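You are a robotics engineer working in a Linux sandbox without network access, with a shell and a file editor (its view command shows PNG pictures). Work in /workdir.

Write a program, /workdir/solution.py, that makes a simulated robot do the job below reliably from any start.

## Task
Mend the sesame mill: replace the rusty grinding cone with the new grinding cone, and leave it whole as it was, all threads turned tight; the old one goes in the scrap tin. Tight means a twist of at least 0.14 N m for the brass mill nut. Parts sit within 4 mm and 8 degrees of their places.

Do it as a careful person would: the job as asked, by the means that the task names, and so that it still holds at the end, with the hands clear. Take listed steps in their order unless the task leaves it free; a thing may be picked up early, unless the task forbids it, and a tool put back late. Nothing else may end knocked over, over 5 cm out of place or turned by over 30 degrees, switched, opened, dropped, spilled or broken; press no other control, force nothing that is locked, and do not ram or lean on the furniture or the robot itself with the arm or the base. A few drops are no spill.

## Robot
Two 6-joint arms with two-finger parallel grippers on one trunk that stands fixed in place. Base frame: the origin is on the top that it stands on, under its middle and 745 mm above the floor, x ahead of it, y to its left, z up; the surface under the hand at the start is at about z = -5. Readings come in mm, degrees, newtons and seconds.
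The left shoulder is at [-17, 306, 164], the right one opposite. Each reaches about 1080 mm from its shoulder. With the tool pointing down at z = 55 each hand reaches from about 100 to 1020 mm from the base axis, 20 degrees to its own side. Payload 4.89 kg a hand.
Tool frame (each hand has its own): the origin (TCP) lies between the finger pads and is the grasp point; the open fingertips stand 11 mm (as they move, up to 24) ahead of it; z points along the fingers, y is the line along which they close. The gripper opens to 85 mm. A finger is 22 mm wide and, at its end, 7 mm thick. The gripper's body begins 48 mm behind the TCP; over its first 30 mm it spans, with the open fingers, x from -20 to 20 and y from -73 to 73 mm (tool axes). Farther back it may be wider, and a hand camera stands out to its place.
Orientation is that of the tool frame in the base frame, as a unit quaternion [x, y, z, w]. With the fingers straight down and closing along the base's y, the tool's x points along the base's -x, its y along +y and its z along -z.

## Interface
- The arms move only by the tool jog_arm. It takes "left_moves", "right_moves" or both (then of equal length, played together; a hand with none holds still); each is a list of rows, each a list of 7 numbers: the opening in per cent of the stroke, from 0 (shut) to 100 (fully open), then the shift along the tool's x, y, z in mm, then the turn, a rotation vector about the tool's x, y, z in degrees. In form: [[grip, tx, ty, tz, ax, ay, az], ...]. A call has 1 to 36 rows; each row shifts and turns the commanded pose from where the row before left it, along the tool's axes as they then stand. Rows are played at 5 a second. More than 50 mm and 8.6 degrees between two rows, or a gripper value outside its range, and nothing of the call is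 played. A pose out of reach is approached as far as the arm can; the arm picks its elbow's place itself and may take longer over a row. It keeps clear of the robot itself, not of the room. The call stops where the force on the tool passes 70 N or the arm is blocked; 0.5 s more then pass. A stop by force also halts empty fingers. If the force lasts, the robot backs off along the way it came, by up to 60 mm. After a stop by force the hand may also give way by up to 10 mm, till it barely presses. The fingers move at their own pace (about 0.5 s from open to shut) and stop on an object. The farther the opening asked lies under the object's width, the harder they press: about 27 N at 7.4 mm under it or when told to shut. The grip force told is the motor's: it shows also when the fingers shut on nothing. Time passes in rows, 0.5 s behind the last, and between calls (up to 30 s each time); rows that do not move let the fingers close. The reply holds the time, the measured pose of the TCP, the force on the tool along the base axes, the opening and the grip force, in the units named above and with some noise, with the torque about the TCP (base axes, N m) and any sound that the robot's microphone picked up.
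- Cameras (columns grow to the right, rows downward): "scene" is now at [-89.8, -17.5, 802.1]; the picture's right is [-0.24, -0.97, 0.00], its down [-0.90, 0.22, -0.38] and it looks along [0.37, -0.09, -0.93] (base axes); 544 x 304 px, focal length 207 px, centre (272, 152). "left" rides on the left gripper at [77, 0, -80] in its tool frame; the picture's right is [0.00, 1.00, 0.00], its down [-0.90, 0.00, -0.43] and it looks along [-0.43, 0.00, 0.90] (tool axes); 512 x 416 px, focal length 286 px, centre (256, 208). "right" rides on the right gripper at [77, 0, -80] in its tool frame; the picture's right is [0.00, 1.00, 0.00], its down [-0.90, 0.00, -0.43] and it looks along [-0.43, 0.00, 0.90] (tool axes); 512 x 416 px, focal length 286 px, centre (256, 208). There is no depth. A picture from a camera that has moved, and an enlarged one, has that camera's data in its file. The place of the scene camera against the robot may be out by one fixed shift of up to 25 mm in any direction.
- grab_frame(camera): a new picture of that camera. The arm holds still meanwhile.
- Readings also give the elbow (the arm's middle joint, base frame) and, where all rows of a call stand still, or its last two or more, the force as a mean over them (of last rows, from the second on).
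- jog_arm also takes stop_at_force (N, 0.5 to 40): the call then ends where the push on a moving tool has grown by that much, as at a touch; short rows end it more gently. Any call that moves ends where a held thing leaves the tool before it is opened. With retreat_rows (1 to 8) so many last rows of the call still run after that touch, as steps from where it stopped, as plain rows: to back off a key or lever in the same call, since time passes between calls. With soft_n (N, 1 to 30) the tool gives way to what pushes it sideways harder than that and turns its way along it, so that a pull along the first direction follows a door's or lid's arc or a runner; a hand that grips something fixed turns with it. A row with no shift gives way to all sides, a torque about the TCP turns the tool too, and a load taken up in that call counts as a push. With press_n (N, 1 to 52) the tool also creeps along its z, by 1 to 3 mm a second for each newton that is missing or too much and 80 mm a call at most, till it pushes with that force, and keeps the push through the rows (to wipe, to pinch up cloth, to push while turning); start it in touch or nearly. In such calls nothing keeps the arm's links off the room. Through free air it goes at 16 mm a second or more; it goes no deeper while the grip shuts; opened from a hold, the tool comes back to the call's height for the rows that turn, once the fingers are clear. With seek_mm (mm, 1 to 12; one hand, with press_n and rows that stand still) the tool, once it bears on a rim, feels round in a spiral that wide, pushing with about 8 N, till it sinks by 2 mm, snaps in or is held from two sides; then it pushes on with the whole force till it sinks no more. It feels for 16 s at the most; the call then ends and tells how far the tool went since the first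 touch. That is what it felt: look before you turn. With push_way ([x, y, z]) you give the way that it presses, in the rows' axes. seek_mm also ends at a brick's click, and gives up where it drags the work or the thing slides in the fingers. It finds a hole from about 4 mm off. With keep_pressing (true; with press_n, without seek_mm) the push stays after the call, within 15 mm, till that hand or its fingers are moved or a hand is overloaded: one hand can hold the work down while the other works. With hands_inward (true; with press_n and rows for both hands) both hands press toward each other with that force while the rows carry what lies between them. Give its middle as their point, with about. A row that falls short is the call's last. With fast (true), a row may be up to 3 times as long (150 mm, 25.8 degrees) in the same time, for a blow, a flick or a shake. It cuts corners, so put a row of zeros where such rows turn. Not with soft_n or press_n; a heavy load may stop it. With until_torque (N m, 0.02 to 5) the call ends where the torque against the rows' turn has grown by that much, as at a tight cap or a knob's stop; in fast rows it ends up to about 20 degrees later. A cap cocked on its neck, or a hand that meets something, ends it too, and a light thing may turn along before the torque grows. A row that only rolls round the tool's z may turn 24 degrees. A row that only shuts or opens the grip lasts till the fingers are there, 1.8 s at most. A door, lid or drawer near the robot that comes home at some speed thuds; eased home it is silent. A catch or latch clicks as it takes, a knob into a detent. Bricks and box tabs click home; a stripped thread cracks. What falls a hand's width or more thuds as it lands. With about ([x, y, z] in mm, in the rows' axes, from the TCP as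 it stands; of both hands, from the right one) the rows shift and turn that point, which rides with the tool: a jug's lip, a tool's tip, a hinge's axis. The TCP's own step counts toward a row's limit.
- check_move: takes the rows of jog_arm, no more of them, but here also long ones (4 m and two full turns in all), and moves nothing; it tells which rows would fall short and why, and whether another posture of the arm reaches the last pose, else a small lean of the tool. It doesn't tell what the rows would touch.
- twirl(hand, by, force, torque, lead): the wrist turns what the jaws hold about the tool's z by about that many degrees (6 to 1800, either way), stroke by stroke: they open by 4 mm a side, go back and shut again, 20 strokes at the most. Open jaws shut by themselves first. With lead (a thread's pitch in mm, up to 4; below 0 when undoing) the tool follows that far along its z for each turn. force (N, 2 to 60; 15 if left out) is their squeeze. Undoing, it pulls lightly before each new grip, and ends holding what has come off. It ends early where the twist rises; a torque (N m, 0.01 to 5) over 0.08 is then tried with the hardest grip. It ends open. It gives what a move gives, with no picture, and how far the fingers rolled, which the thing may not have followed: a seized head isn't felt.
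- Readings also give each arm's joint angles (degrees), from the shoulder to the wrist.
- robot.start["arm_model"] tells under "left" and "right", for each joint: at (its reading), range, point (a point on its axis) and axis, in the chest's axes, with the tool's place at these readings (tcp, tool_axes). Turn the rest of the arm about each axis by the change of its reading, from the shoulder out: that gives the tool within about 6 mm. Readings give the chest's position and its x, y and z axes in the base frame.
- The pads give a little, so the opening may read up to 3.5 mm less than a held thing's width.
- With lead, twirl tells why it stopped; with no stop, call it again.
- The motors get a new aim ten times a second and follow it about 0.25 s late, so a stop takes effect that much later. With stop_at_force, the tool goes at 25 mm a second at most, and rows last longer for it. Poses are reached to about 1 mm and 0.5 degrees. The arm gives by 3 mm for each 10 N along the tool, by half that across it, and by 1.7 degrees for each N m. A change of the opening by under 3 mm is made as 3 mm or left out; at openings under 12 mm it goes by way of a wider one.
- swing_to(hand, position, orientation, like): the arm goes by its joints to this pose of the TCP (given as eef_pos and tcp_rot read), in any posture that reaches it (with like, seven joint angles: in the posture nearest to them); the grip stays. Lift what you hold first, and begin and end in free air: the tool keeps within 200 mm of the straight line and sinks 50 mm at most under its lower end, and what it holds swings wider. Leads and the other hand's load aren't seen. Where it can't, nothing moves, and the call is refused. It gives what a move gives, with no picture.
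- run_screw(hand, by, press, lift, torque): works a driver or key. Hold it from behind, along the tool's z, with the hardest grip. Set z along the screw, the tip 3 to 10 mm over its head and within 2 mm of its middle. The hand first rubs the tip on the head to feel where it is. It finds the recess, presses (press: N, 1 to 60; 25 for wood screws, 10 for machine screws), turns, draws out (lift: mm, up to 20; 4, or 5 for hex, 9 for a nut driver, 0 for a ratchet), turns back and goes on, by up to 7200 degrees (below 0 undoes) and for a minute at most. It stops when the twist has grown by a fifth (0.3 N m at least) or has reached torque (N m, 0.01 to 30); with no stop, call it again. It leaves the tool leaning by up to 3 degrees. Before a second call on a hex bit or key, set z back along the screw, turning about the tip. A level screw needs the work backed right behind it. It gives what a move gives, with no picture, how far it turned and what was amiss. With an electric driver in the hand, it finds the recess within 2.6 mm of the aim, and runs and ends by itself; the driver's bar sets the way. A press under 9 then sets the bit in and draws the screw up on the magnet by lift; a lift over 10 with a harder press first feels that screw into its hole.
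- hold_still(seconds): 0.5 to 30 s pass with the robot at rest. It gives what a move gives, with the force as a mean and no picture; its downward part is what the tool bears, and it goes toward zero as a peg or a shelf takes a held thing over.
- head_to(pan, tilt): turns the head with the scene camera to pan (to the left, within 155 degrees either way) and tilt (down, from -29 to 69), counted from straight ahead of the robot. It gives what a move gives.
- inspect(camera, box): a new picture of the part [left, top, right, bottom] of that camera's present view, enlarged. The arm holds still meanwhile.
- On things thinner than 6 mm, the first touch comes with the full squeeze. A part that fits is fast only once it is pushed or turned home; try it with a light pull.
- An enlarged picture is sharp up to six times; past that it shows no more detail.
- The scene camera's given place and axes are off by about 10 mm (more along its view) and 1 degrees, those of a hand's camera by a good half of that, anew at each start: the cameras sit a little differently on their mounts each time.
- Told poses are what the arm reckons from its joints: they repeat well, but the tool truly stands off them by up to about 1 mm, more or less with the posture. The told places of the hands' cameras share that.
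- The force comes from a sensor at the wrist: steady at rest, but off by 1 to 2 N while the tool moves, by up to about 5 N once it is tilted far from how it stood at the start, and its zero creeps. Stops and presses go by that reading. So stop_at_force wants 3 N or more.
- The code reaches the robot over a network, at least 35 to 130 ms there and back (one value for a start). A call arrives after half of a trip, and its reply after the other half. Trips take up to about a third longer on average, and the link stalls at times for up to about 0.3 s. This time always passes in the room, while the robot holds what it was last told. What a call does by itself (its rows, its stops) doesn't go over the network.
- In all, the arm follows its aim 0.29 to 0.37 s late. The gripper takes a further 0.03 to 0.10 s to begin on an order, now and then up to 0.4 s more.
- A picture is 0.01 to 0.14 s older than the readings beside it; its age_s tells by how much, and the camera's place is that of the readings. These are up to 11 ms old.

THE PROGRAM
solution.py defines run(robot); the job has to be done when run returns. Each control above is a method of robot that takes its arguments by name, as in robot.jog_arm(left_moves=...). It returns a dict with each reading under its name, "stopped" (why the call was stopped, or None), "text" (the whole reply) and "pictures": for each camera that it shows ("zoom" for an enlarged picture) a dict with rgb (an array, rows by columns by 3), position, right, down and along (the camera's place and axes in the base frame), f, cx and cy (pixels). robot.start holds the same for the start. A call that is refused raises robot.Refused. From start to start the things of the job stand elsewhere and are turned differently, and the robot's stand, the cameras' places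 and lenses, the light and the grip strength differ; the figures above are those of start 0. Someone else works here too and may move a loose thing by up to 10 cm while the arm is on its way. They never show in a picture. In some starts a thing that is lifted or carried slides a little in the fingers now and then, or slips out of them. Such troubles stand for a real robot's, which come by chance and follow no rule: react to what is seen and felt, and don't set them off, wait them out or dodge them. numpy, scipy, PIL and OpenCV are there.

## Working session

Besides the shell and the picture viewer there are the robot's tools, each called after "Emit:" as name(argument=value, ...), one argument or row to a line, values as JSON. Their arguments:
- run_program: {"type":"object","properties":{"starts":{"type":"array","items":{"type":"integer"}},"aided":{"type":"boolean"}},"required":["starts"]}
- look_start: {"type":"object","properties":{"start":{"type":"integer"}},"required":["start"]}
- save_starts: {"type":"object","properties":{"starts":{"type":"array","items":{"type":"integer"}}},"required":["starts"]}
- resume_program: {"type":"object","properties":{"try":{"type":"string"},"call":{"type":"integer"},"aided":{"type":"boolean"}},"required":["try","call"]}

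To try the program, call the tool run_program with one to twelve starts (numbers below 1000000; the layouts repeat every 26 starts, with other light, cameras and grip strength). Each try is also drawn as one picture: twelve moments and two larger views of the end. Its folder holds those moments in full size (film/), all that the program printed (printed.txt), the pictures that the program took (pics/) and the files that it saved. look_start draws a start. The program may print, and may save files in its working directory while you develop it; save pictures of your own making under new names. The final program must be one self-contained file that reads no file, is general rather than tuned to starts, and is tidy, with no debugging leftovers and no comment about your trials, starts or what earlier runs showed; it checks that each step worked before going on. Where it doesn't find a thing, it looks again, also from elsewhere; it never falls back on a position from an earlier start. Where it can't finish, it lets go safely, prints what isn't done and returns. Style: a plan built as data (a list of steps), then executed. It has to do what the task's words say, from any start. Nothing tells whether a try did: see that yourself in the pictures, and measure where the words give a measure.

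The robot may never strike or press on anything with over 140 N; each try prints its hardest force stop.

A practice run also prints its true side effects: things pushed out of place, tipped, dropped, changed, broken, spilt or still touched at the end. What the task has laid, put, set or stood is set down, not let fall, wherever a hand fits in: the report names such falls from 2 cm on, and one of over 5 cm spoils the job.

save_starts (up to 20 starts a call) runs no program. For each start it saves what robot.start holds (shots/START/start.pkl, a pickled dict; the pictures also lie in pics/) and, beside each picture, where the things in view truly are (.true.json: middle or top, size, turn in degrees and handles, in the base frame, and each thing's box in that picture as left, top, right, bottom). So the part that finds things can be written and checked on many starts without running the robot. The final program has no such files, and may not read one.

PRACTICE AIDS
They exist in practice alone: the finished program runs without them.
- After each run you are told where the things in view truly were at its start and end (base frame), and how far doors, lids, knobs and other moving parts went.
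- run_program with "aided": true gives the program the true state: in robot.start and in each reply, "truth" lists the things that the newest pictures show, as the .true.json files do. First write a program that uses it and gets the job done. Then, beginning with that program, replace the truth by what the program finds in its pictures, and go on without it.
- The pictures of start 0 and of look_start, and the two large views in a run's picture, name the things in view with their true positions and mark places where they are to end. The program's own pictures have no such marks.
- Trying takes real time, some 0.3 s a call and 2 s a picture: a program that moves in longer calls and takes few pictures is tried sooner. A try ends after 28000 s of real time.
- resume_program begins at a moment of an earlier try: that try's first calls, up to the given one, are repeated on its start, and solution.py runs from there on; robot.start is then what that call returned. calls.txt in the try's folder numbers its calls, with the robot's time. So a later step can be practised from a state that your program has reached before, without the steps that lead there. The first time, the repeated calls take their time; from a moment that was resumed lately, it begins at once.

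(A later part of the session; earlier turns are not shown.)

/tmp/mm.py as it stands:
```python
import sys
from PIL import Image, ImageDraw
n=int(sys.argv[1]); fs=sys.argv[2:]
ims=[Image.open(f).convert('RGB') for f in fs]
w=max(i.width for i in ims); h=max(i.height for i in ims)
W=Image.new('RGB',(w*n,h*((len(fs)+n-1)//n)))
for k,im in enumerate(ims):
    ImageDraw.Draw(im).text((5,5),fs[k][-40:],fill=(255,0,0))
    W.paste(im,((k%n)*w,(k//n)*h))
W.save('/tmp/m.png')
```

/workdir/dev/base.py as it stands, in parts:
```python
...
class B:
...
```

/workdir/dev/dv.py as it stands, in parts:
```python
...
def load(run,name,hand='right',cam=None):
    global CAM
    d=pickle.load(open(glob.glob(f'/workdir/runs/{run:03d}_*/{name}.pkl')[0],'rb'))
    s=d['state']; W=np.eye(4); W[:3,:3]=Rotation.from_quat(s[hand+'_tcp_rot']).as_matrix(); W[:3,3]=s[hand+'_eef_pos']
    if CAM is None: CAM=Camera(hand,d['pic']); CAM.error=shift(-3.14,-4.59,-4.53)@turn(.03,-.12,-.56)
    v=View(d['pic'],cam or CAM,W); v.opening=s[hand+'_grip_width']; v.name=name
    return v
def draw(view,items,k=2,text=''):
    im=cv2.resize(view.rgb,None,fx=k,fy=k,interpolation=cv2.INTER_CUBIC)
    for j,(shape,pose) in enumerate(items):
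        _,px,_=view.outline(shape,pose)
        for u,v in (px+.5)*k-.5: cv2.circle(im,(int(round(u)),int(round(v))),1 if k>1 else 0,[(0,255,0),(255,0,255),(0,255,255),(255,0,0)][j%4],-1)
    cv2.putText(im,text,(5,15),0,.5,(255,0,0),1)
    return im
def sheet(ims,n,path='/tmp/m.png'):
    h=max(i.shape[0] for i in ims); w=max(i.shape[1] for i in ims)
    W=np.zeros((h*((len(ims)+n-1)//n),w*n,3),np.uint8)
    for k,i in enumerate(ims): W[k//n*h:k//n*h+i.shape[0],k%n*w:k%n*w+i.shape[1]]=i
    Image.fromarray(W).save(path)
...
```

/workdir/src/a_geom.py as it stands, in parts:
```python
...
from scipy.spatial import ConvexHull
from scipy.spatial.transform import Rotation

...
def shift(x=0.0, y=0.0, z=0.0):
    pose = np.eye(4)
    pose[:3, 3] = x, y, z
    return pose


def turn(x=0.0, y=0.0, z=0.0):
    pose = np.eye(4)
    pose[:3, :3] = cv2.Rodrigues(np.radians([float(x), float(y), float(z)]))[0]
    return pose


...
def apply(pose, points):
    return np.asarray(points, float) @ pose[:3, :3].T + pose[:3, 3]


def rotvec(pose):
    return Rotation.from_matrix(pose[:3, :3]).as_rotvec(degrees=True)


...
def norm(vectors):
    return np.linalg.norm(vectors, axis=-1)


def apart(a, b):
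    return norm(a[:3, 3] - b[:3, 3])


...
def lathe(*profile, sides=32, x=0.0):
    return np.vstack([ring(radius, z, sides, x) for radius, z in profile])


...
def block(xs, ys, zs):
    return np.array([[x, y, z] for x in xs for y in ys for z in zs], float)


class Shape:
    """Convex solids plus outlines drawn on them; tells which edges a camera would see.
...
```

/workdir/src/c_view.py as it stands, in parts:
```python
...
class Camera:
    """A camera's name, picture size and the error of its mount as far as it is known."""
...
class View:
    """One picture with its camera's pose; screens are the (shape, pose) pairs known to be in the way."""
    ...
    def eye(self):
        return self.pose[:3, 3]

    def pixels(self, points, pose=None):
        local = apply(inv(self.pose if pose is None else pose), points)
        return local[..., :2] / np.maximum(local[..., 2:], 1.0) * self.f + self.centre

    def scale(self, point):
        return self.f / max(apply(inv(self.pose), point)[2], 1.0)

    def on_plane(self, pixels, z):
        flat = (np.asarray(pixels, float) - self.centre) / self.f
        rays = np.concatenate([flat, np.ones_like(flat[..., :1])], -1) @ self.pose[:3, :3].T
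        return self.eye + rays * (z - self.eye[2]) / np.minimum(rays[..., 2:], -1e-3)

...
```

View /tmp/m1.png

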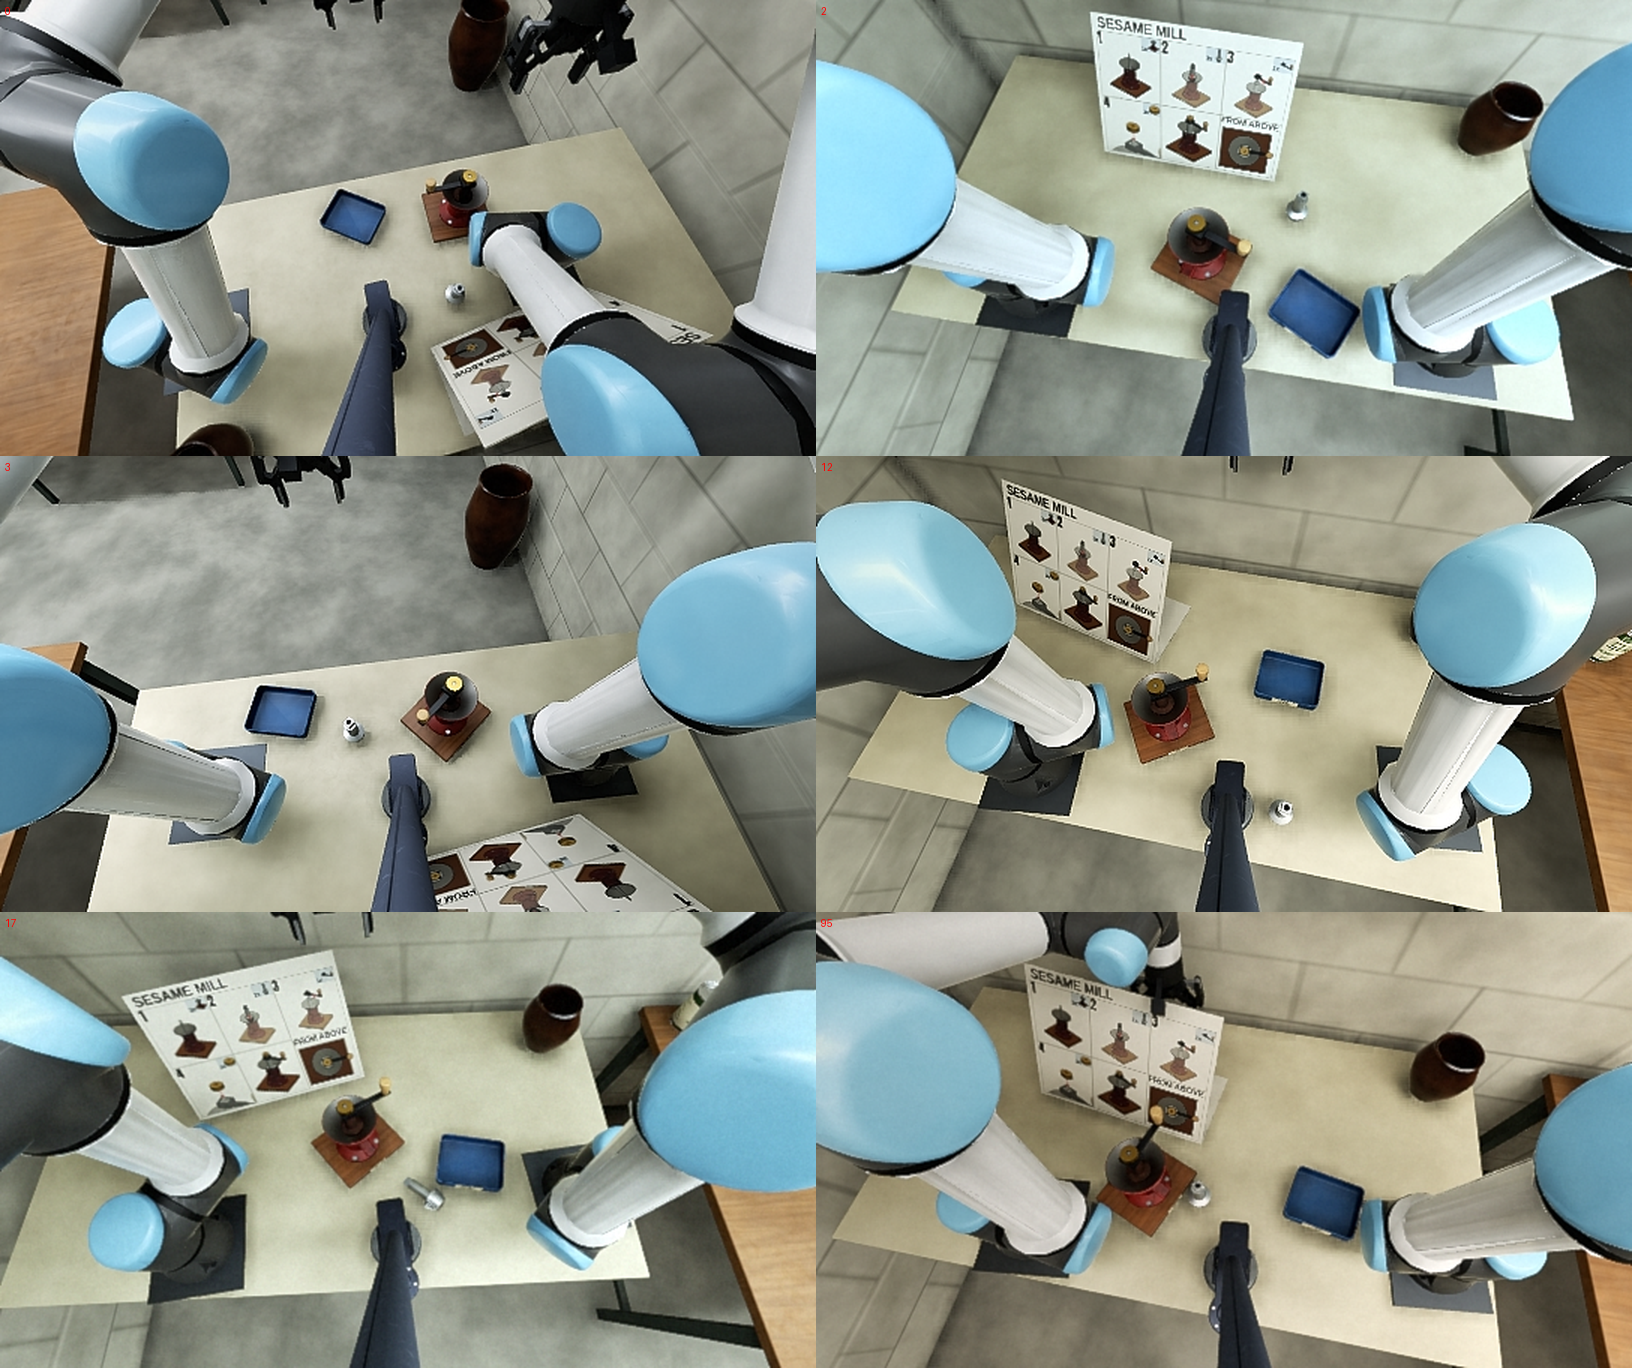

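View /tmp/m.png

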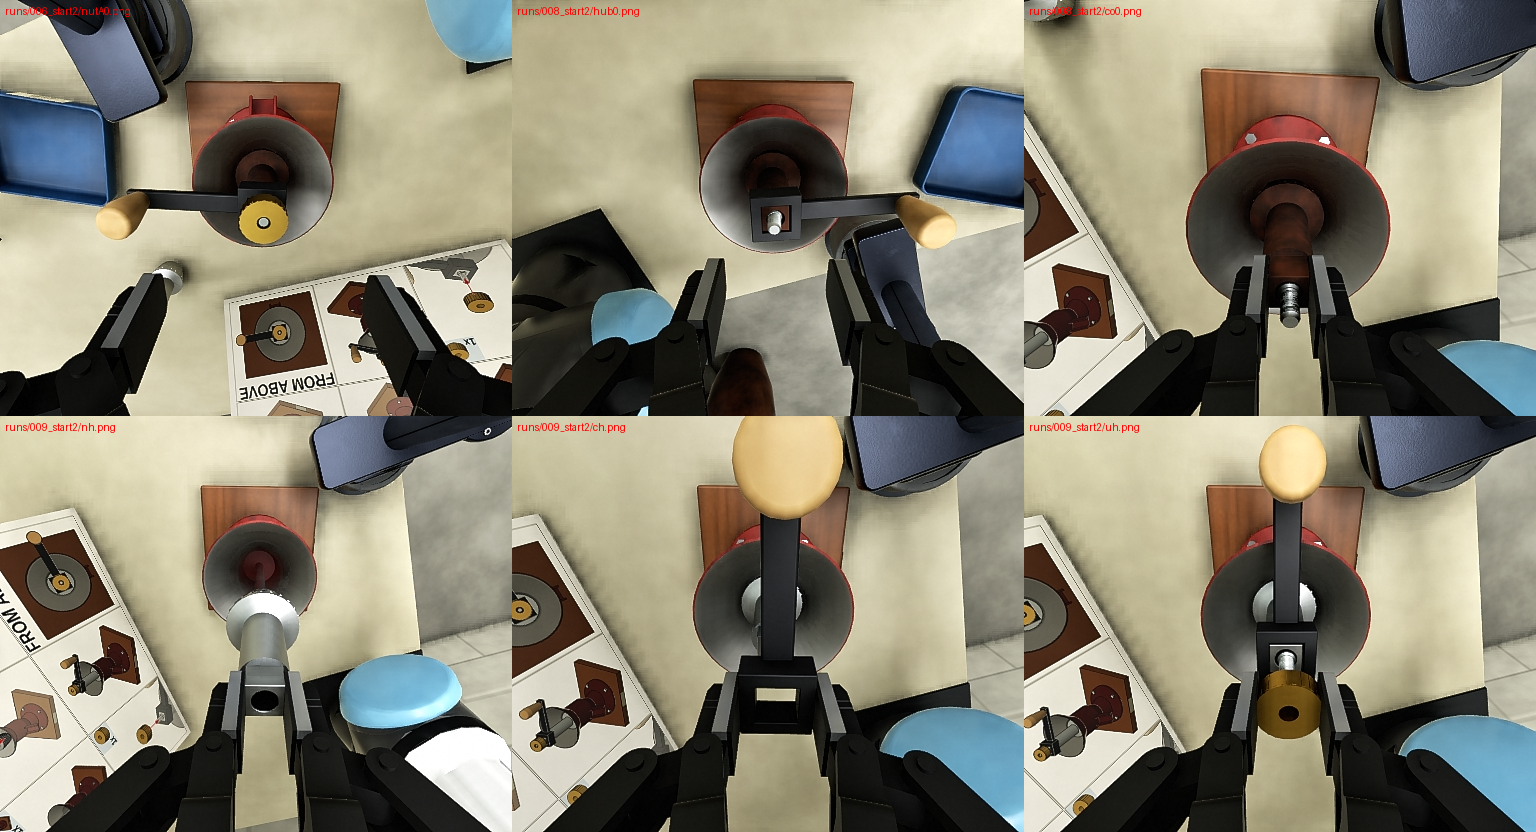

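```bash
cd /workdir && cat > /tmp/lay.py <<'E'
import pickle, json, os, numpy as np
for s in sorted(int(x) for x in os.listdir('shots')):
    st=pickle.load(open(f'shots/{s}/start.pkl','rb'))
    T={}
    for c in ('scene','left','right'):
        try: T.update({t['name']:t for t in json.load(open(f'shots/{s}/pics/000_{c}.true.json'))['things']})
        except Exception as e: pass
    def f(n):
        if n not in T: return '-'
        t=T[n]; c=t.get('centre',t.get('top')); return f"({c[0]:.0f},{c[1]:.0f},{t['yaw']:.0f})"+(f"T{t['tilt']}" if t.get('tilt',0)>10 else '')
    print(s, 'mill',f('sesame mill'),'cone',f('new grinding cone'),'tin',f('scrap tin'),'lf',f('sesame mill leaflet'),'cr',f('shed crock'),'L',np.round(st['left_eef_pos']).astype(int).tolist(),round(st['left_joint angles'][0]),'R',np.round(st['right_eef_pos']).astype(int).tolist(),round(st['right_joint angles'][0]), [n for n in T if n not in('sesame mill','new grinding cone','scrap tin','sesame mill leaflet','shed crock','mill crank','brass mill nut','rusty grinding cone')])
st=pickle.load(open('shots/2/start.pkl','rb'))
print({k:v for k,v in st.items() if k not in('pictures','text')})
E
python /tmp/lay.py
```

```text
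0 mill (238,-258,89) cone (17,-183,-70) tin (290,25,53) lf - cr - L [556, -78, 368] 34 R [224, -317, 459] -12 []
1 mill (243,110,-32) cone (273,-101,35) tin (25,-173,-93) lf (486,325,-93) cr - L [528, 305, 369] -2 R [451, -148, 426] 18 []
2 mill (159,80,-110) cone (292,-113,59) tin (73,-162,-119) lf (480,145,-94) cr (554,-545,-91) L [481, 288, 442] 0 R [585, -228, 370] 6 []
3 mill (180,-116,131) cone (158,108,-138) tin (234,286,78) lf - cr - L [462, 110, 406] 22 R [493, -267, 450] 2 []
4 mill (278,78,-74) cone (272,-105,-3) tin (61,-162,-103) lf (485,443,-78) cr - L [559, 233, 379] 6 R [443, -172, 438] 16 []
5 mill (206,41,-72) cone (351,-100,-176) tin (132,-185,-102) lf (450,271,-94) cr (557,-576,-87) L [546, 128, 346] 17 R [568, -368, 358] -9 []
6 mill (187,80,-163) cone (309,-111,102) tin (120,-186,-53) lf (454,200,-104) cr - L [502, 252, 427] 4 R [461, -119, 418] 22 []
7 mill (206,224,-145) cone (191,-120,10) tin (48,-158,-64) lf (444,242,-95) cr - L [514, 282, 355] 0 R [468, 80, 356] 39 []
8 mill (211,135,-117) cone (307,-50,75) tin (209,-226,-80) lf (547,276,-90) cr - L [468, 309, 388] -3 R [466, -92, 393] 24 []
9 mill (234,130,-107) cone (256,-69,142) tin (122,-147,-113) lf (479,391,-82) cr - L [442, 346, 442] -9 R [463, -107, 369] 23 []
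10 mill (160,127,-115) cone (312,-80,105) tin (82,-166,-66) lf (424,219,-83) cr - L [486, 378, 399] -13 R [380, -74, 421] 31 []
11 mill (209,183,-55) cone (275,-48,-98) tin (89,-185,-108) lf (486,365,-93) cr - L [412, 461, 424] -29 R [475, -2, 390] 32 []
12 mill (178,148,-64) cone (-2,-108,-102) tin (301,-125,-100) lf (485,365,-111) cr - L [512, 447, 430] -21 R [560, -12, 362] 27 []
13 mill (183,64,-67) cone (145,-153,37) tin (7,-191,-66) lf (437,222,-85) cr (509,-538,-87) L [370, 119, 454] 26 R [529, -289, 383] 0 []
14 mill (244,197,-142) cone (181,-67,144) tin (19,-154,-80) lf (500,195,-92) cr - L [410, 463, 353] -29 R [386, 39, 384] 41 []
15 mill (220,219,-74) cone (193,-51,108) tin (94,-205,-73) lf - cr - L [229, 314, 454] -10 R [386, 48, 362] 42 []
16 mill (169,-155,134) cone (189,32,143) tin (309,270,87) lf - cr - L [472, 52, 411] 28 R [451, -485, 433] -29 []
17 mill (243,58,-56) cone (99,-76,113)T99 tin (152,-196,-107) lf (492,246,-81) cr - L [414, 642, 400] -51 R [388, 20, 439] 39 []
18 mill (221,100,-42) cone (230,-133,147) tin (188,-275,-79) lf (539,247,-95) cr (538,-539,-93) L [502, 252, 372] 4 R [551, -264, 346] 2 []
19 mill (197,173,-107) cone (367,-109,111) tin (78,-154,-68) lf (458,269,-73) cr - L [406, 387, 450] -17 R [388, 21, 382] 39 []
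20 mill (203,141,-73) cone (272,-17,125) tin (150,-84,-91) lf (446,400,-99) cr - L [428, 363, 451] -12 R [559, -53, 372] 24 []
21 mill (184,54,-136) cone (220,-111,106) tin (85,-220,-113) lf (485,359,-97) cr (557,-460,-91) L [442, 173, 422] 16 R [508, -239, 375] 6 []
22 mill (146,156,-72) cone (100,-195,-120) tin (180,-67,-25) lf (391,354,-98) cr - L [458, 548, 369] -37 R [388, 26, 431] 40 []
23 mill (185,116,-156) cone (204,-74,-92) tin (79,-206,-118) lf (504,324,-103) cr - L [447, 340, 421] -8 R [467, -84, 352] 25 []
24 mill (200,24,-99) cone (353,-165,79) tin (54,-221,-80) lf - cr (572,-458,-87) L [473, 39, 409] 29 R [465, -314, 444] -4 []
25 mill (176,100,-154) cone (313,-91,-122) tin (163,-219,-86) lf (504,274,-91) cr (599,-419,-85) L [429, 204, 446] 12 R [575, -189, 356] 10 []
26 mill (168,1456,-91) cone (389,1381,110) tin (117,1172,-127) lf - cr (598,828,-90) L [462, 632, 439] -45 R [387, 29, 332] 40 ['seeder cover', 'bean seeder leaflet', 'seeder drum']
29 mill (180,-116,131) cone (158,108,-138) tin (234,286,78) lf - cr - L [542, 142, 361] 16 R [498, -259, 433] 4 []
33 mill (206,224,-145) cone (191,-120,10) tin (48,-158,-64) lf (444,242,-95) cr - L [264, 285, 372] 0 R [384, 61, 392] 43 []
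38 mill (178,148,-64) cone (-2,-108,-102) tin (301,-125,-100) lf (485,366,-111) cr - L [476, 425, 382] -20 R [473, -35, 436] 29 []
39 mill (183,64,-67) cone (145,-153,37) tin (7,-191,-66) lf (437,222,-85) cr (509,-538,-87) L [530, 184, 373] 12 R [481, -288, 390] 0 []
40 mill (244,197,-142) cone (181,-67,144) tin (19,-154,-80) lf (500,195,-92) cr - L [505, 601, 400] -38 R [474, 15, 391] 34 []
41 mill (220,219,-74) cone (193,-51,108) tin (94,-205,-73) lf (510,402,-85) cr - L [220, 320, 402] -13 R [386, 44, 370] 41 []
42 mill (169,-155,134) cone (189,32,143) tin (309,270,87) lf - cr - L [472, 48, 424] 28 R [514, -515, 401] -29 []
43 mill (197,133,-41) cone (90,-28,-87)T99 tin (150,-190,-107) lf (450,253,-94) cr - L [418, 454, 457] -27 R [386, 46, 350] 41 []
46 mill (203,141,-73) cone (272,-17,125) tin (150,-84,-91) lf (446,400,-99) cr - L [589, 468, 388] -20 R [474, -33, 445] 30 []
48 mill (146,156,-72) cone (100,-195,-120) tin (180,-67,-25) lf (391,354,-98) cr - L [425, 485, 387] -31 R [471, 57, 407] 37 []
52 mill (238,-258,89) cone (17,-183,-70) tin (290,25,53) lf - cr - L [381, -75, 446] 44 R [239, -306, 401] -7 []
64 mill (178,148,-64) cone (-2,-108,-102) tin (301,-125,-100) lf (485,366,-111) cr - L [440, 512, 391] -34 R [560, -26, 372] 26 []
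69 mill (197,113,-30) cone (98,-64,130)T99 tin (150,-190,-107) lf (456,259,-95) cr - L [369, 548, 356] -46 R [384, 59, 412] 42 []
95 mill (159,195,-29) cone (141,77,-142) tin (150,-190,-107) lf (416,266,-105) cr (473,-462,-96) L [499, 170, 168] 14 R [513, -282, 434] 0 []
121 mill (270,96,-7) cone (165,-84,-60)T71 tin (150,-192,-107) lf (485,252,-88) cr - L [394, 587, 446] -48 R [384, 57, 411] 42 []
147 mill (248,49,-51) cone (103,-73,-107)T99 tin (150,-190,-107) lf (473,253,-87) cr - L [423, 647, 425] -50 R [382, 68, 403] 43 []
173 mill (197,140,-26) cone (138,60,-151) tin (150,-190,-107) lf (438,261,-99) cr - L [376, 530, 357] -43 R [469, 71, 410] 38 []
{'stopped': None, 'time': 0.0, 'left_eef_pos': [481.2, 288.1, 442.0], 'left_tcp_rot': [0.001, 1.0, 0.0, 0.0], 'left_force': [0.0, 0.0, 0.0], 'left_moment': [0.0, 0.0, 0.0], 'left_grip_width': 85.1, 'left_finger_force': 0.2, 'left_joint angles': [-0.3, -7.9, 0.0, 83.3, 75.3, 90.0, -0.4], 'left_elbow': [1.1, 413.0, 584.9], 'right_eef_pos': [585.4, -228.2, 370.3], 'right_tcp_rot': [0.0, 1.0, 0.0, 0.0], 'right_force': [0.0, 0.0, 0.0], 'right_moment': [0.0, 0.0, 0.0], 'right_grip_width': 85.1, 'right_finger_force': 0.0, 'right_joint angles': [6.2, 7.0, 0.0, 79.1, 86.1, 90.0, 6.2], 'right_elbow': [111.0, -407.0, 586.0], 'chest position': [-0.1, -0.2, 163.9], 'chest axes': [[1.0, -0.0002, 0.0], [0.0002, 1.0, 0.0], [0.0, 0.0, 1.0]], 'head pan, tilt': [7.6, 67.2], 'arm_model': {'left': {'at': [-0.31, -7.94, 0.0, 83.27, 75.32, 89.98, -0.36], 'range': [[-170.0, 170.0], [-95.0, 112.0], [0.0, 0.0], [2.0, 164.0], [-66.0, 273.0], [-170.0, 170.0], [-175.0, 175.0]], 'point': [[60.0, 420.0, 0.0], [60.7, 282.0, 0.0], [60.7, 282.0, 0.0], [1.3, 412.7, 421.0], [380.5, 414.7, 520.3], [381.2, 287.7, 520.3], [481.2, 288.2, 420.3]], 'axis': [[0.0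, 0.0, -1.0], [-0.0053, 1.0, 0.0], [0.0, 0.0, 0.0], [-0.0053, 1.0, 0.0], [0.0053, -1.0, 0.0], [1.0, 0.0053, 0.0], [0.0, 0.0004, 1.0]], 'slides': [False, False, False, False, False, False, False], 'tcp': [481.2, 288.1, 278.2], 'tool_axes': [[-1.0, 0.001, 0.0], [0.001, 1.0, -0.0004], [0.0, -0.0004, -1.0]]}, 'right': {'at': [6.21, 7.03, 0.0, 79.09, 86.13, 90.01, 6.22], 'range': [[-170.0, 170.0], [-95.0, 112.0], [0.0, 0.0], [2.0, 164.0], [-66.0, 273.0], [-170.0, 170.0], [-175.0, 175.0]], 'point': [[60.0, -420.0, 0.0], [45.1, -282.8, 0.0], [45.1, -282.8, 0.0], [110.9, -407.4, 421.8], [499.7, -365.1, 448.4], [486.0, -238.9, 448.4], [585.4, -228.0, 348.4]], 'axis': [[0.0, 0.0, 1.0], [-0.1082, 0.9941, 0.0], [0.0, 0.0, 0.0], [-0.1082, 0.9941, 0.0], [0.1082, -0.9941, 0.0], [-0.9941, -0.1082, -0.0002], [0.0002, -0.0001, -1.0]], 'slides': [False, False, False, False, False, False, False], 'tcp': [585.5, -228.1, 206.4], 'tool_axes': [[-1.0, 0.0002, -0.0002], [0.0002, 1.0, -0.0001], [0.0002, -0.0001, -1.0]]}}}
```

```bash
cd /workdir && cat > /tmp/y.py <<'E'
import sys; sys.path.insert(0,'/workdir/dev')
from dv import *
ims=[]
for s in (0,3,12,17,95,22):
    p=pickle.load(open(f'shots/{s}/start.pkl','rb'))['pictures']['scene']
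    sm=cv2.GaussianBlur(p['rgb'].astype(np.float32),(0,0),1.5); L=np.log(sm+8)
    y=L[...,1]-L[...,2]
    ims+= [p['rgb'], cv2.applyColorMap(np.clip((y+.05)/.35*255,0,255).astype(np.uint8),cv2.COLORMAP_JET)[...,::-1]]
    g=np.hypot(cv2.Sobel(L.mean(2),-1,1,0),cv2.Sobel(L.mean(2),-1,0,1))/8
    ims.append(cv2.applyColorMap(np.clip(g/.04*255,0,255).astype(np.uint8),cv2.COLORMAP_JET)[...,::-1])
sheet(ims,3)
E
python /tmp/y.py; ls runs/005_start2 runs/011_start0; grep -h "check_move" -r runs/*/calls.txt | head -3
```

```text
runs/005_start2:
calls.txt
cone.pkl
cone.png
cone1.pkl
cone1.png
cone1z.pkl
cone1z.png
cone2.pkl
cone2.png
cone2z.pkl
cone2z.png
film
film.png
leaf.pkl
leaf.png
leafh.pkl
leafh.png
leafz.pkl
leafz.png
mill.pkl
mill.png
mill1.pkl
mill1.png
mill1z.pkl
mill1z.png
mill2.pkl
mill2.png
mill2z.pkl
mill2z.png
pics
printed.txt
solution.py
whole.pkl
whole.png

runs/011_start0:
calls.txt
film
film.png
pics
printed.txt
s.pkl
s.png
solution.py
t0.pkl
t0.png
t1.pkl
t1.png
t2.pkl
t2.png
t3.pkl
t3.png
```

View /tmp/m.png

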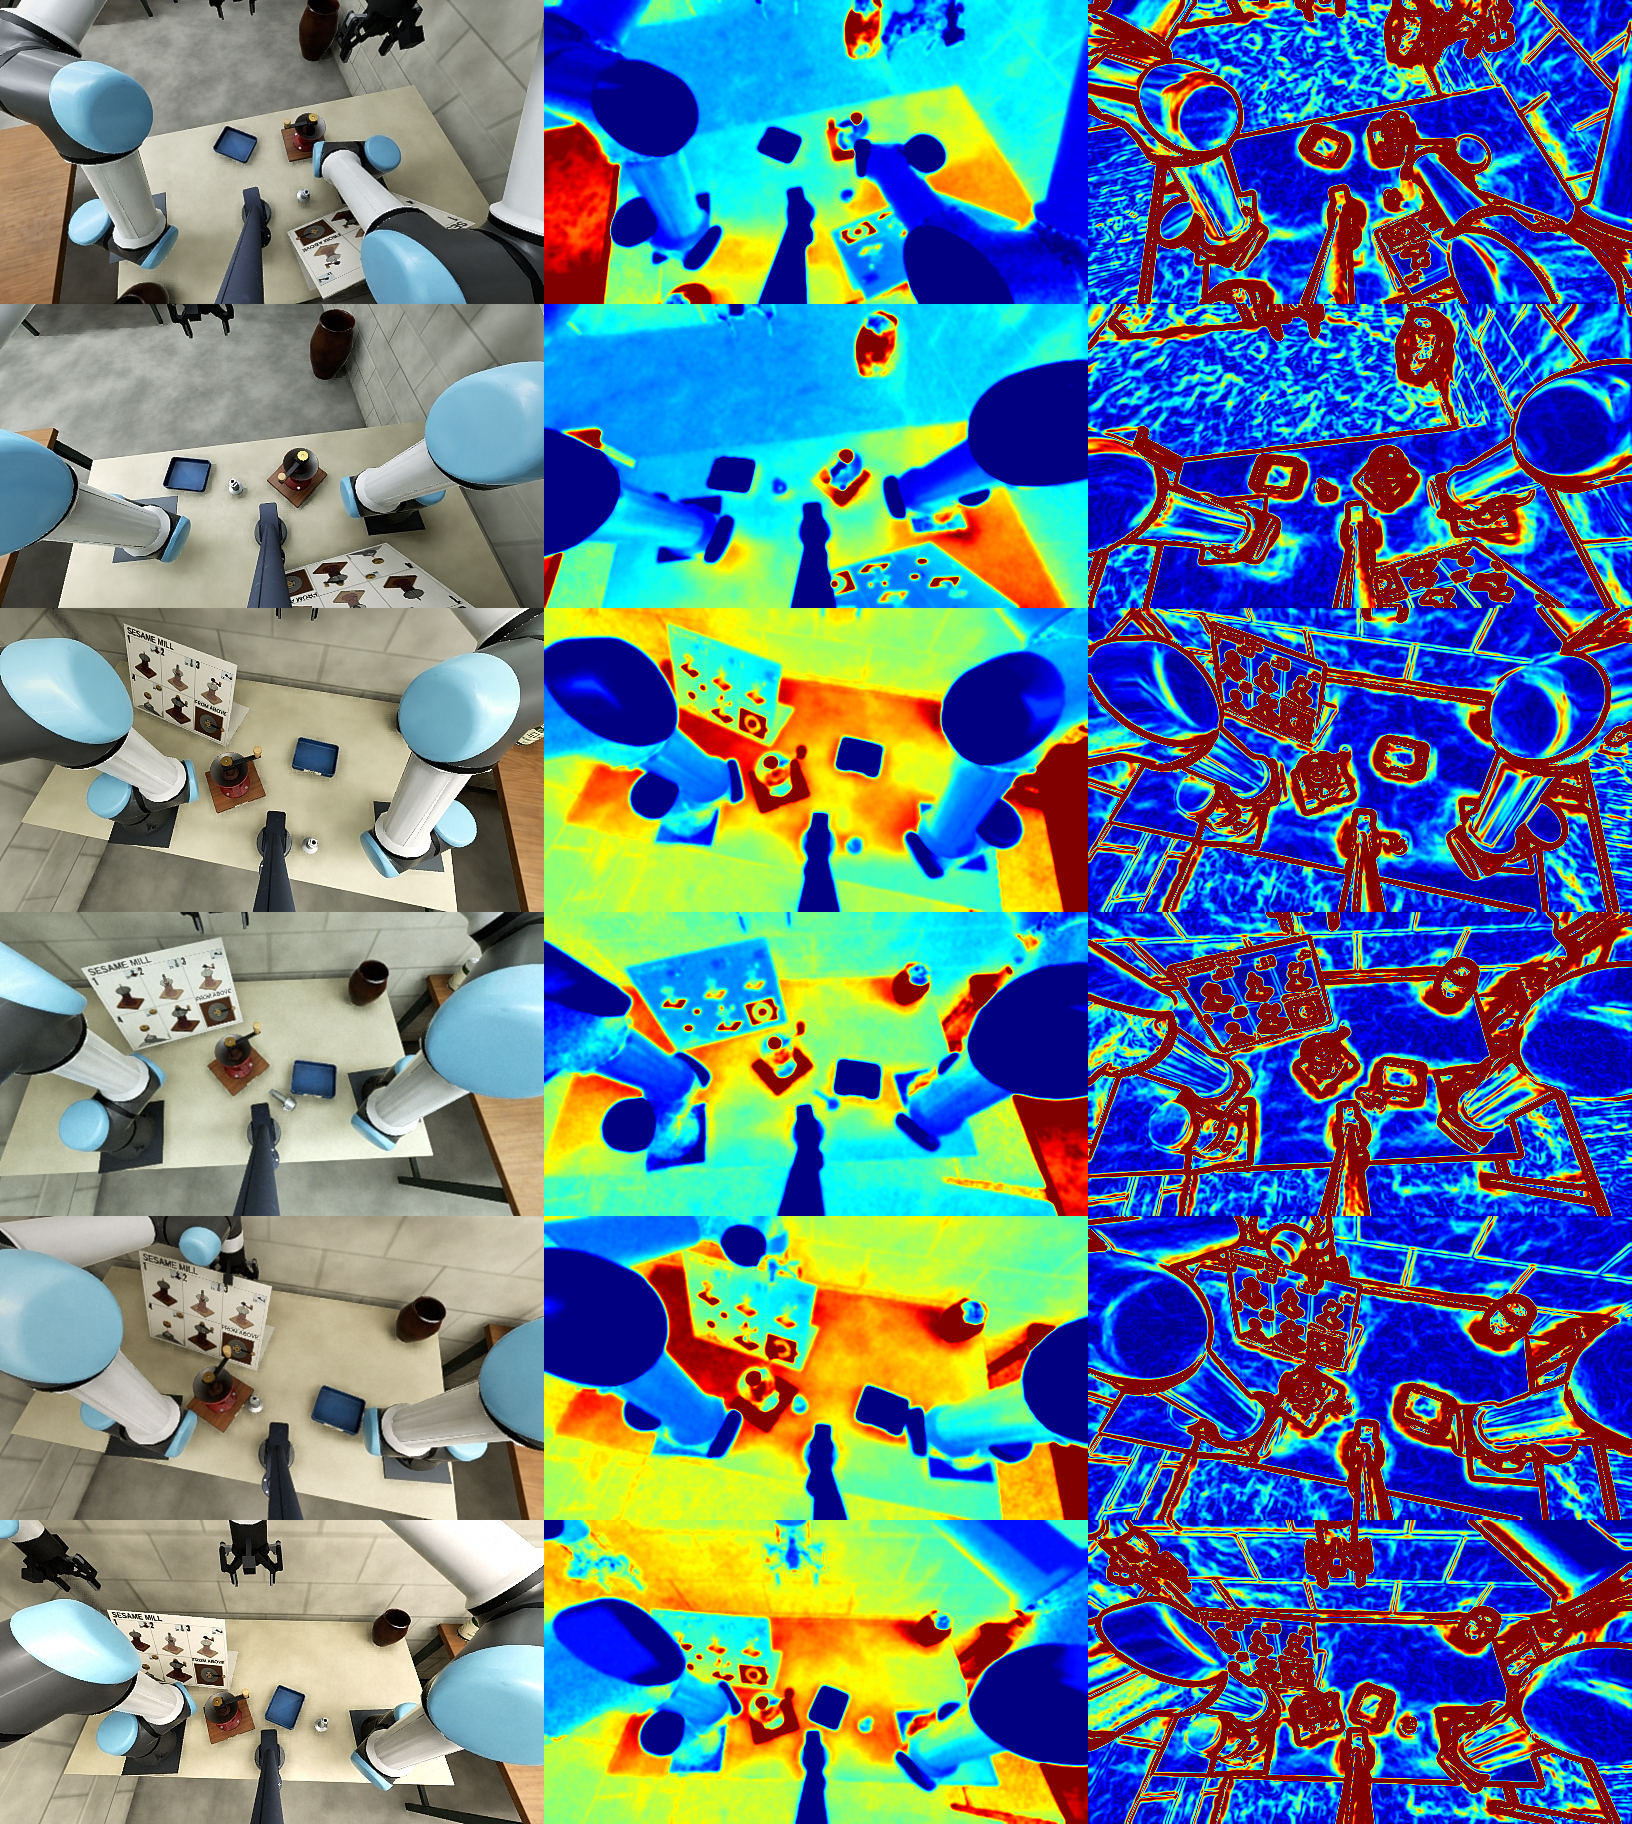

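```bash
cd /workdir && python - <<'E'
s=open('src/a_geom.py').read().rstrip('\n')
if 'class Balls' not in s:
    s+='''


class Balls:
    """A cluster of balls that, like a Shape, can be in the way of a look or a move."""

    def __init__(self, centres, radii):
        self.radii = np.broadcast_to(radii, centres.shape[:-1]).ravel()
        self.centres = centres.reshape(-1, 3)

    def hides(self, points, eye, margin=0.0):
        sights, offsets = points - eye, self.centres - eye
        lengths = norm(sights)[:, None]
        along = sights @ offsets.T / lengths
        return ((along > 0) & (along < lengths) & (norm(offsets) ** 2 - along ** 2 < (self.radii + margin) ** 2)).any(1)

    def distance(self, points):
        return (cdist(points.reshape(-1, 3), self.centres) - self.radii).min(1).reshape(points.shape[:-1])
'''
    s=s.replace("from scipy.spatial.transform","from scipy.spatial.distance import cdist\nfrom scipy.spatial.transform")
open('src/a_geom.py','w').write(s+'\n' if not s.endswith('\n') else s)
E
ls runs/009_start2/film runs/005_start2/film; python /tmp/mm.py 2 $(ls runs/009_start2/film/* | tail -4)
```

```text
runs/005_start2/film:
00_0s.png
01_0s.png
02_6s.png
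03_6s.png
04_6s.png
05_12s.png
06_12s.png
07_18s.png
08_18s.png
09_18s.png
10_20s.png
11_20s.png

runs/009_start2/film:
00_241s.png
01_254s.png
02_268s.png
03_284s.png
04_303s.png
05_320s.png
06_342s.png
07_360s.png
08_379s.png
09_400s.png
10_437s.png
11_438s.png
```

View /workdir/runs/009_start2/film.png

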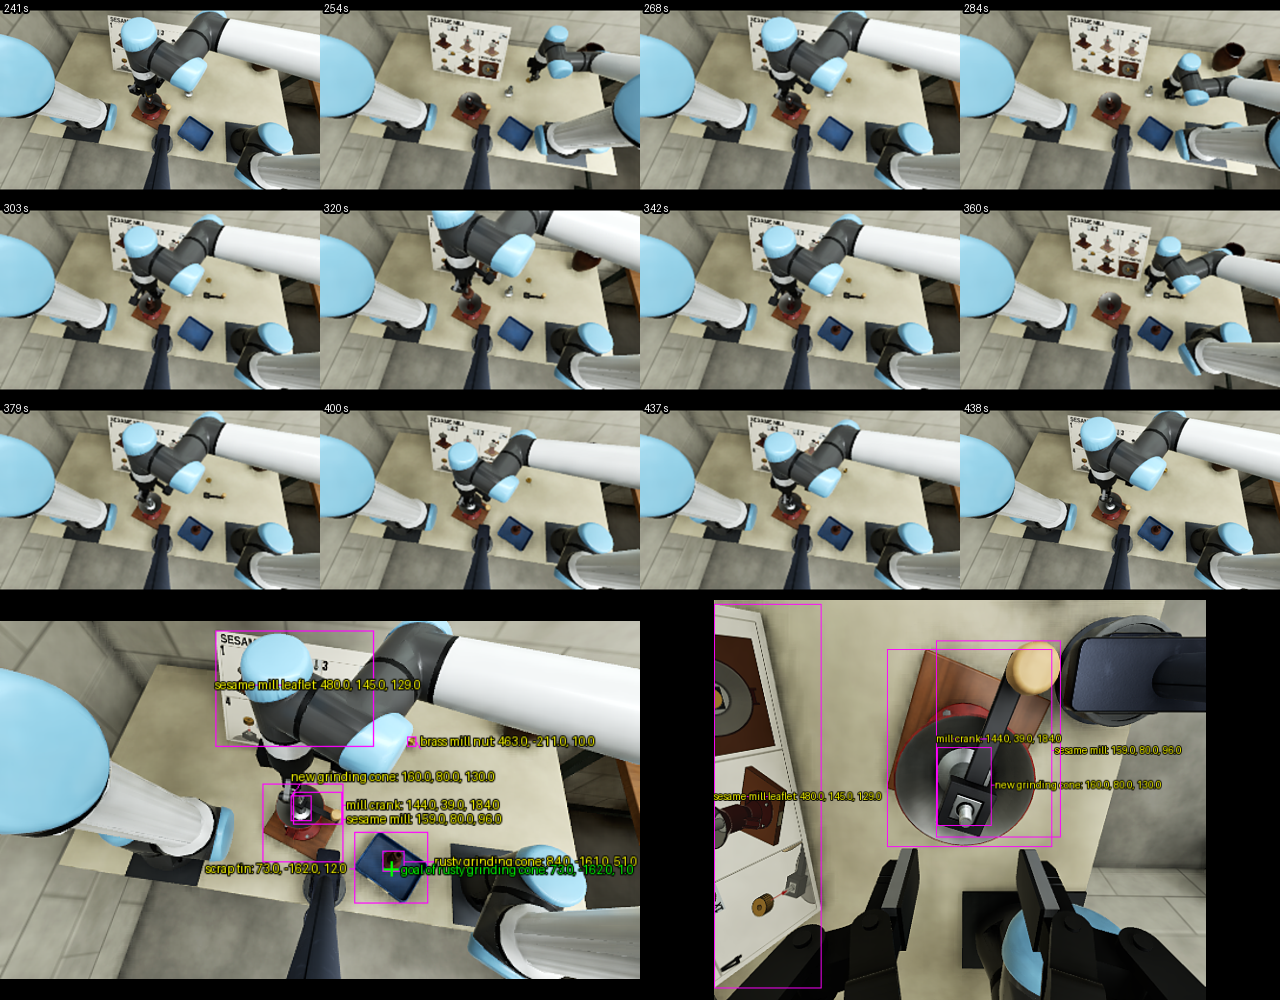

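```bash
cd /workdir && cat > src/d_arm.py <<'E'
from c_view import *

# ---------------------------------------------------------------- the robot

UPPER_ARM, FOREARM, WRIST_ASIDE, WRIST_AHEAD, HAND_LENGTH = 425.0, 392.0, 134.0, 100.0, 242.0
ROLL_LIMIT = 165.0
STROKE = 85.0
UP = np.array([0.0, 0.0, 1.0])
DOWNWARD = turn(y=180)
MAST = Shape(screens=[lathe((56, -10), (56, 90), sides=12), block((-110, 62), (-32, 32), (60, 115)),
                      block((-130, 5), (-32, 32), (100, 760)), block((-200, -30), (-90, 90), (810, 950))])


class Setback(Exception):
    """Something did not go as meant; the step may be tried again."""


class Link:
    """The robot's controls and its newest readings."""

    def __init__(self, robot):
        self.robot, self.readings = robot, dict(robot.start)

    def call(self, control, **arguments):
        try:
            reply = getattr(self.robot, control)(**arguments)
        except self.robot.Refused as refusal:
            raise Setback(f'{control} was refused: {refusal}') from refusal
        self.readings.update(reply)
        return reply


def fingertip(opening):
    return np.sqrt(57.5 ** 2 - (opening / 2 - 5.5) ** 2) - 32.5


def finger_shape(opening):
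    half, tip = opening / 2, fingertip(opening)
    return Shape(screens=[block((-x, x), (side * half, side * y), zs) for side in (1, -1) for x, y, zs in (
        (12, half + 8, (tip - 40, tip)), (12, half + 20, (tip - 40, tip - 4)), (18, 75, (-70, tip - 30)))])


def hand_balls(opening):
    """Rows of (x, y, z, radius) in the tool frame that fill fingers, gripper, camera and last wrist link."""
    half, tip = opening / 2, fingertip(opening)
    finger = [(x, half + 3.5, z, 4.5) for x in (-7.5, 7.5) for z in (tip - 4, tip - 12)]
    finger += [(0, half + 10, tip - 26, 12), (0, half + 16, tip - 48, 17), (0, half / 2 + 36, -52, 20)]
    body = [(0, 0, -75, 30), (0, 0, -110, 42), (0, 0, -150, 44), (0, 0, -195, 46), (0, 0, -250, 52),
            (82, 0, -92, 35), (48, 0, -125, 26)]
    return np.array(finger + [(x, -y, z, radius) for x, y, z, radius in finger] + body)


def between(start, end, share):
    pose = start @ turn(*share * rotvec(inv(start) @ end))
    pose[:3, 3] += share * (end - start)[:3, 3]
    return pose


class Arm:
    """One arm. A stance is the TCP's x, y, z and the wrist's pitch, lean and roll in degrees."""

    def __init__(self, link, name):
        self.link, self.name, self.side = link, name, 1 if name == 'right' else -1
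        self.shoulder = np.add(link.readings['chest position'], link.readings['arm_model'][name]['point'][0])
        self.camera = Camera(name, link.readings['pictures'][name])
        self.aim, self.opening = self.pose, min(self.width, STROKE)

    def reading(self, name):
        return np.array(self.link.readings[f'{self.name}_{name}'], float)

    @property
    def width(self):
        return float(self.reading('grip_width'))

    @property
    def pose(self):
        pose = shift(*self.reading('eef_pos'))
        pose[:3, :3] = Rotation.from_quat(self.reading('tcp_rot')).as_matrix()
        return pose

    def plane(self, points, aside):
        """Forward and inward axes of the arm when the points lie that far beside its plane."""
        x, y = np.moveaxis(points[..., :2] - self.shoulder[:2], -1, 0)
        heading = np.arctan2(y, x) - self.side * np.arcsin(np.clip(aside / np.hypot(x, y), -1, 1))
        forward = np.stack([np.cos(heading), np.sin(heading), 0 * heading], -1)
        return forward, self.side * np.cross(UP, forward)

    def stance(self, pose):
        x, y, z, place = pose[:3].T
        forward, inward = self.plane(place - HAND_LENGTH * z, WRIST_ASIDE)
        pitch = np.arctan2(-z @ forward, -z[2])
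        ahead = np.cos(pitch) * forward - np.sin(pitch) * UP
        return np.r_[place, np.degrees([pitch, np.arcsin(z @ inward), np.arctan2(ahead @ y, -ahead @ x)])]

    def postures(self, stances):
        """For each stance: the tool's pose, balls that fill the links, and the degrees left to any joint's end."""
        place, (pitch, lean, roll) = stances[:, :3], np.radians(stances[:, 3:].T[..., None])
        forward, inward = self.plane(place, WRIST_ASIDE + HAND_LENGTH * np.sin(lean[:, 0]))
        ahead = np.cos(pitch) * forward - np.sin(pitch) * UP
        z = np.sin(lean) * inward - np.cos(lean) * (np.sin(pitch) * forward + np.cos(pitch) * UP)
        x = -np.cos(roll) * ahead - np.sin(roll) * np.cross(z, ahead)
        tools = np.tile(np.eye(4), (len(stances), 1, 1))
        tools[:, :3] = np.stack([x, np.cross(z, x), z, place], -1)
        wrist = place - HAND_LENGTH * z - WRIST_AHEAD * ahead - WRIST_ASIDE * inward - self.shoulder
        span = np.maximum(norm(wrist), 1.0)
        bend = np.arccos(np.clip((span ** 2 - UPPER_ARM ** 2 - FOREARM ** 2) / (2 * UPPER_ARM * FOREARM), -1, 1))
        raised = (np.arctan2((wrist * forward).sum(1), wrist[:, 2])
                  - np.arctan2(FOREARM * np.sin(bend), UPPER_ARM + FOREARM * np.cos(bend)))
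        elbow = UPPER_ARM * (np.sin(raised)[:, None] * forward + np.cos(raised)[:, None] * UP)
        links = [(0 * elbow - 110 * UP, 76), (0 * elbow, 68), (80 * inward, 62), (152 * inward, 68)]
        links += [(share * elbow + 138 * inward, 58) for share in (0.17, 0.33, 0.5, 0.67, 0.83)]
        links += [(elbow + aside * inward, 68) for aside in (152, 80, 7)]
        links += [(elbow + share * (wrist - elbow) + 7 * inward, 50) for share in (0.2, 0.36, 0.52, 0.68, 0.84)]
        links += [(wrist + aside * inward + out * ahead, 50) for aside, out in ((-5, 0), (65, 0), (134, -12), (134, 50))]
        balls = np.stack([np.c_[self.shoulder + centres, np.full(len(stances), radius)] for centres, radius in links], 1)
        raised, bend, pitch, lean, roll = np.degrees([raised, bend, pitch[:, 0], lean[:, 0], roll[:, 0]])
        slack = np.min([raised + 90, 160 - bend, bend - 10, raised + bend - pitch + 60, 70 - abs(lean),
                        ROLL_LIMIT - abs(roll), 180 - 100 * abs((wrist * inward).sum(1))], axis=0)
        return tools, balls, slack

    def jog(self, poses, **options):
        """Plays one row for each pose; tells why it was stopped, if it was."""
        for first in range(0, len(poses), 36):
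            way = [self.aim, *poses[first:first + 36]]
            steps = [inv(before) @ after for before, after in zip(way, way[1:])]
            rows = [np.r_[100 * self.opening / STROKE, step[:3, 3], rotvec(step)].round(4).tolist() for step in steps]
            stopped = self.link.call('jog_arm', **{f'{self.name}_moves': rows}, **options)['stopped']
            self.reckon(way[0], way[-1], stopped or 'press_n' in options)
            if stopped:
                return stopped
        return None

    def reckon(self, start, end, astray):
        """Rows count from the commanded pose, which is not told: blends the pose asked for with the one measured."""
        measured = self.pose
        self.aim = between(end, measured, 1.0 if norm(rotvec(inv(end) @ measured)) > 1.5 else 0.15)
        trust = 1.0 if astray or apart(end, measured) > 3 else 0.25 + min(apart(start, end) / 600, 0.5)
        self.aim[:3, 3] = between(end, measured, trust)[:3, 3]

    def glide(self, goal, speed=120.0, rest=0, **options):
        """Goes straight to a pose at so many mm a second, then stands still for some rows."""
        count = int(max(5 * apart(self.aim, goal) / speed, norm(rotvec(inv(self.aim) @ goal)) / 6)) + 1
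        return self.jog([between(self.aim, goal, (k + 1) / count) for k in range(count)] + [goal] * rest, **options)

    def settle(self, goal, tolerance=0.3):
        for _ in range(6):
            self.glide(goal)
            if norm((self.pose - goal)[:2, 3]) < tolerance:
                return

    def roll(self, angle, pace=22.0, lead=0.0, **options):
        """Turns about the tool's axis by pace degrees a row, advancing by lead for each full turn."""
        count = int(abs(angle) / pace) + 1
        turned = np.linspace(0, angle, count + 1)[1:]
        return self.jog([self.aim @ shift(z=lead * part / 360) @ turn(z=part) for part in turned], **options)

    def grip(self, opening):
        self.opening = float(np.clip(opening, 0, STROKE))
        self.jog([self.aim] * 2)

    def feel(self):
        """The force and the torque on the tool at rest, along the base axes."""
        self.jog([self.aim] * 3)
        return self.reading('force'), self.reading('moment')
E
cat > /tmp/k.py <<'E'
import sys; sys.path.insert(0,'/workdir/dev')
from dv import *
from d_arm import *
class R: pass
ims=[]
def circles(im,v,B,col,k):
    for c in B:
        if apply(inv(v.pose),c[:3])[2]<c[3]+20: continue
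        u=v.pixels(c[:3]); cv2.circle(im,tuple(int(x) for x in (u+.5)*k),int(k*c[3]*v.scale(c[:3])),col,1)
def hull(im,v,sh,k):
    H,W=v.rgb.shape[:2]; g=np.stack(np.meshgrid(np.arange(W),np.arange(H)),-1).reshape(-1,2)
    m=sh.hides(v.on_plane(g,-5),v.eye).reshape(H,W).astype(np.uint8)
    m=cv2.resize(m,None,fx=k,fy=k,interpolation=0); cs,_=cv2.findContours(m,0,1); cv2.drawContours(im,cs,-1,(255,255,0),1)
for s in (0,95):
    r=R(); r.start=pickle.load(open(f'shots/{s}/start.pkl','rb')); L=Link(r)
    p=r.start['pictures']['scene']; v=View(p,Camera('scene',p)); im=draw(v,[],1.6)
    for n in ('left','right'):
        a=Arm(L,n); st=a.stance(a.pose); T,B,sl=a.postures(st[None])
        print(st.round(1),r.start[n+'_joint angles'],abs(T[0]-a.pose).max(),B[0,11].round(),r.start[n+'_elbow'],sl)
        hb=hand_balls(85); hb[:,:3]=apply(T[0],hb[:,:3]); circles(im,v,np.vstack([B[0],hb]),(255,0,0),1.6)
    hull(im,v,MAST,1.6); ims.append(im)
for run,n in ((8,'hub0'),(9,'nh'),(6,'nutA0'),(8,'tin')):
    v=load(run,n); v.camera.error=shift(-2.7,-5,-9)@turn(-.375,-.29,-.48); im=draw(v,[],1.3); hull(im,v,MAST,1.3); ims.append(im)
sheet(ims,2)
E
python /tmp/k.py
```

```text
[556.2 -77.6 368.4   0.    0.  -34.2] [34.1, 28.9, 0.0, 50.2, 79.0, 90.0, 34.1] 5.681219383824043e-17 [226. 299. 536.  68.] [225.8, 299.1, 535.9] [40.23099439]
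[ 2.240e+02 -3.173e+02  4.592e+02 -1.000e-01  1.000e-01 -1.200e+01] [-12.0, -42.0, 0.0, 97.6, 55.6, 89.9, -12.0] 2.220446049250313e-16 [-217. -354.  479.   68.] [-217.1, -354.0, 480.1] [47.94313952]
[ 4.992e+02  1.695e+02  1.680e+02  1.000e-01  0.000e+00 -1.440e+01] [14.3, 5.1, 0.0, 111.7, 116.8, 90.0, 14.3] 3.3306690738754696e-16 [ 95. 404. 587.  68.] [95.0, 404.0, 587.0] [48.2857025]
[ 513.3 -281.7  433.8    0.     0.     0.6] [0.5, -3.7, 0.0, 80.8, 77.1, 90.0, 0.5] 0.0 [  33. -413.  588.   68.] [32.1, -413.1, 588.0] [70.]
```

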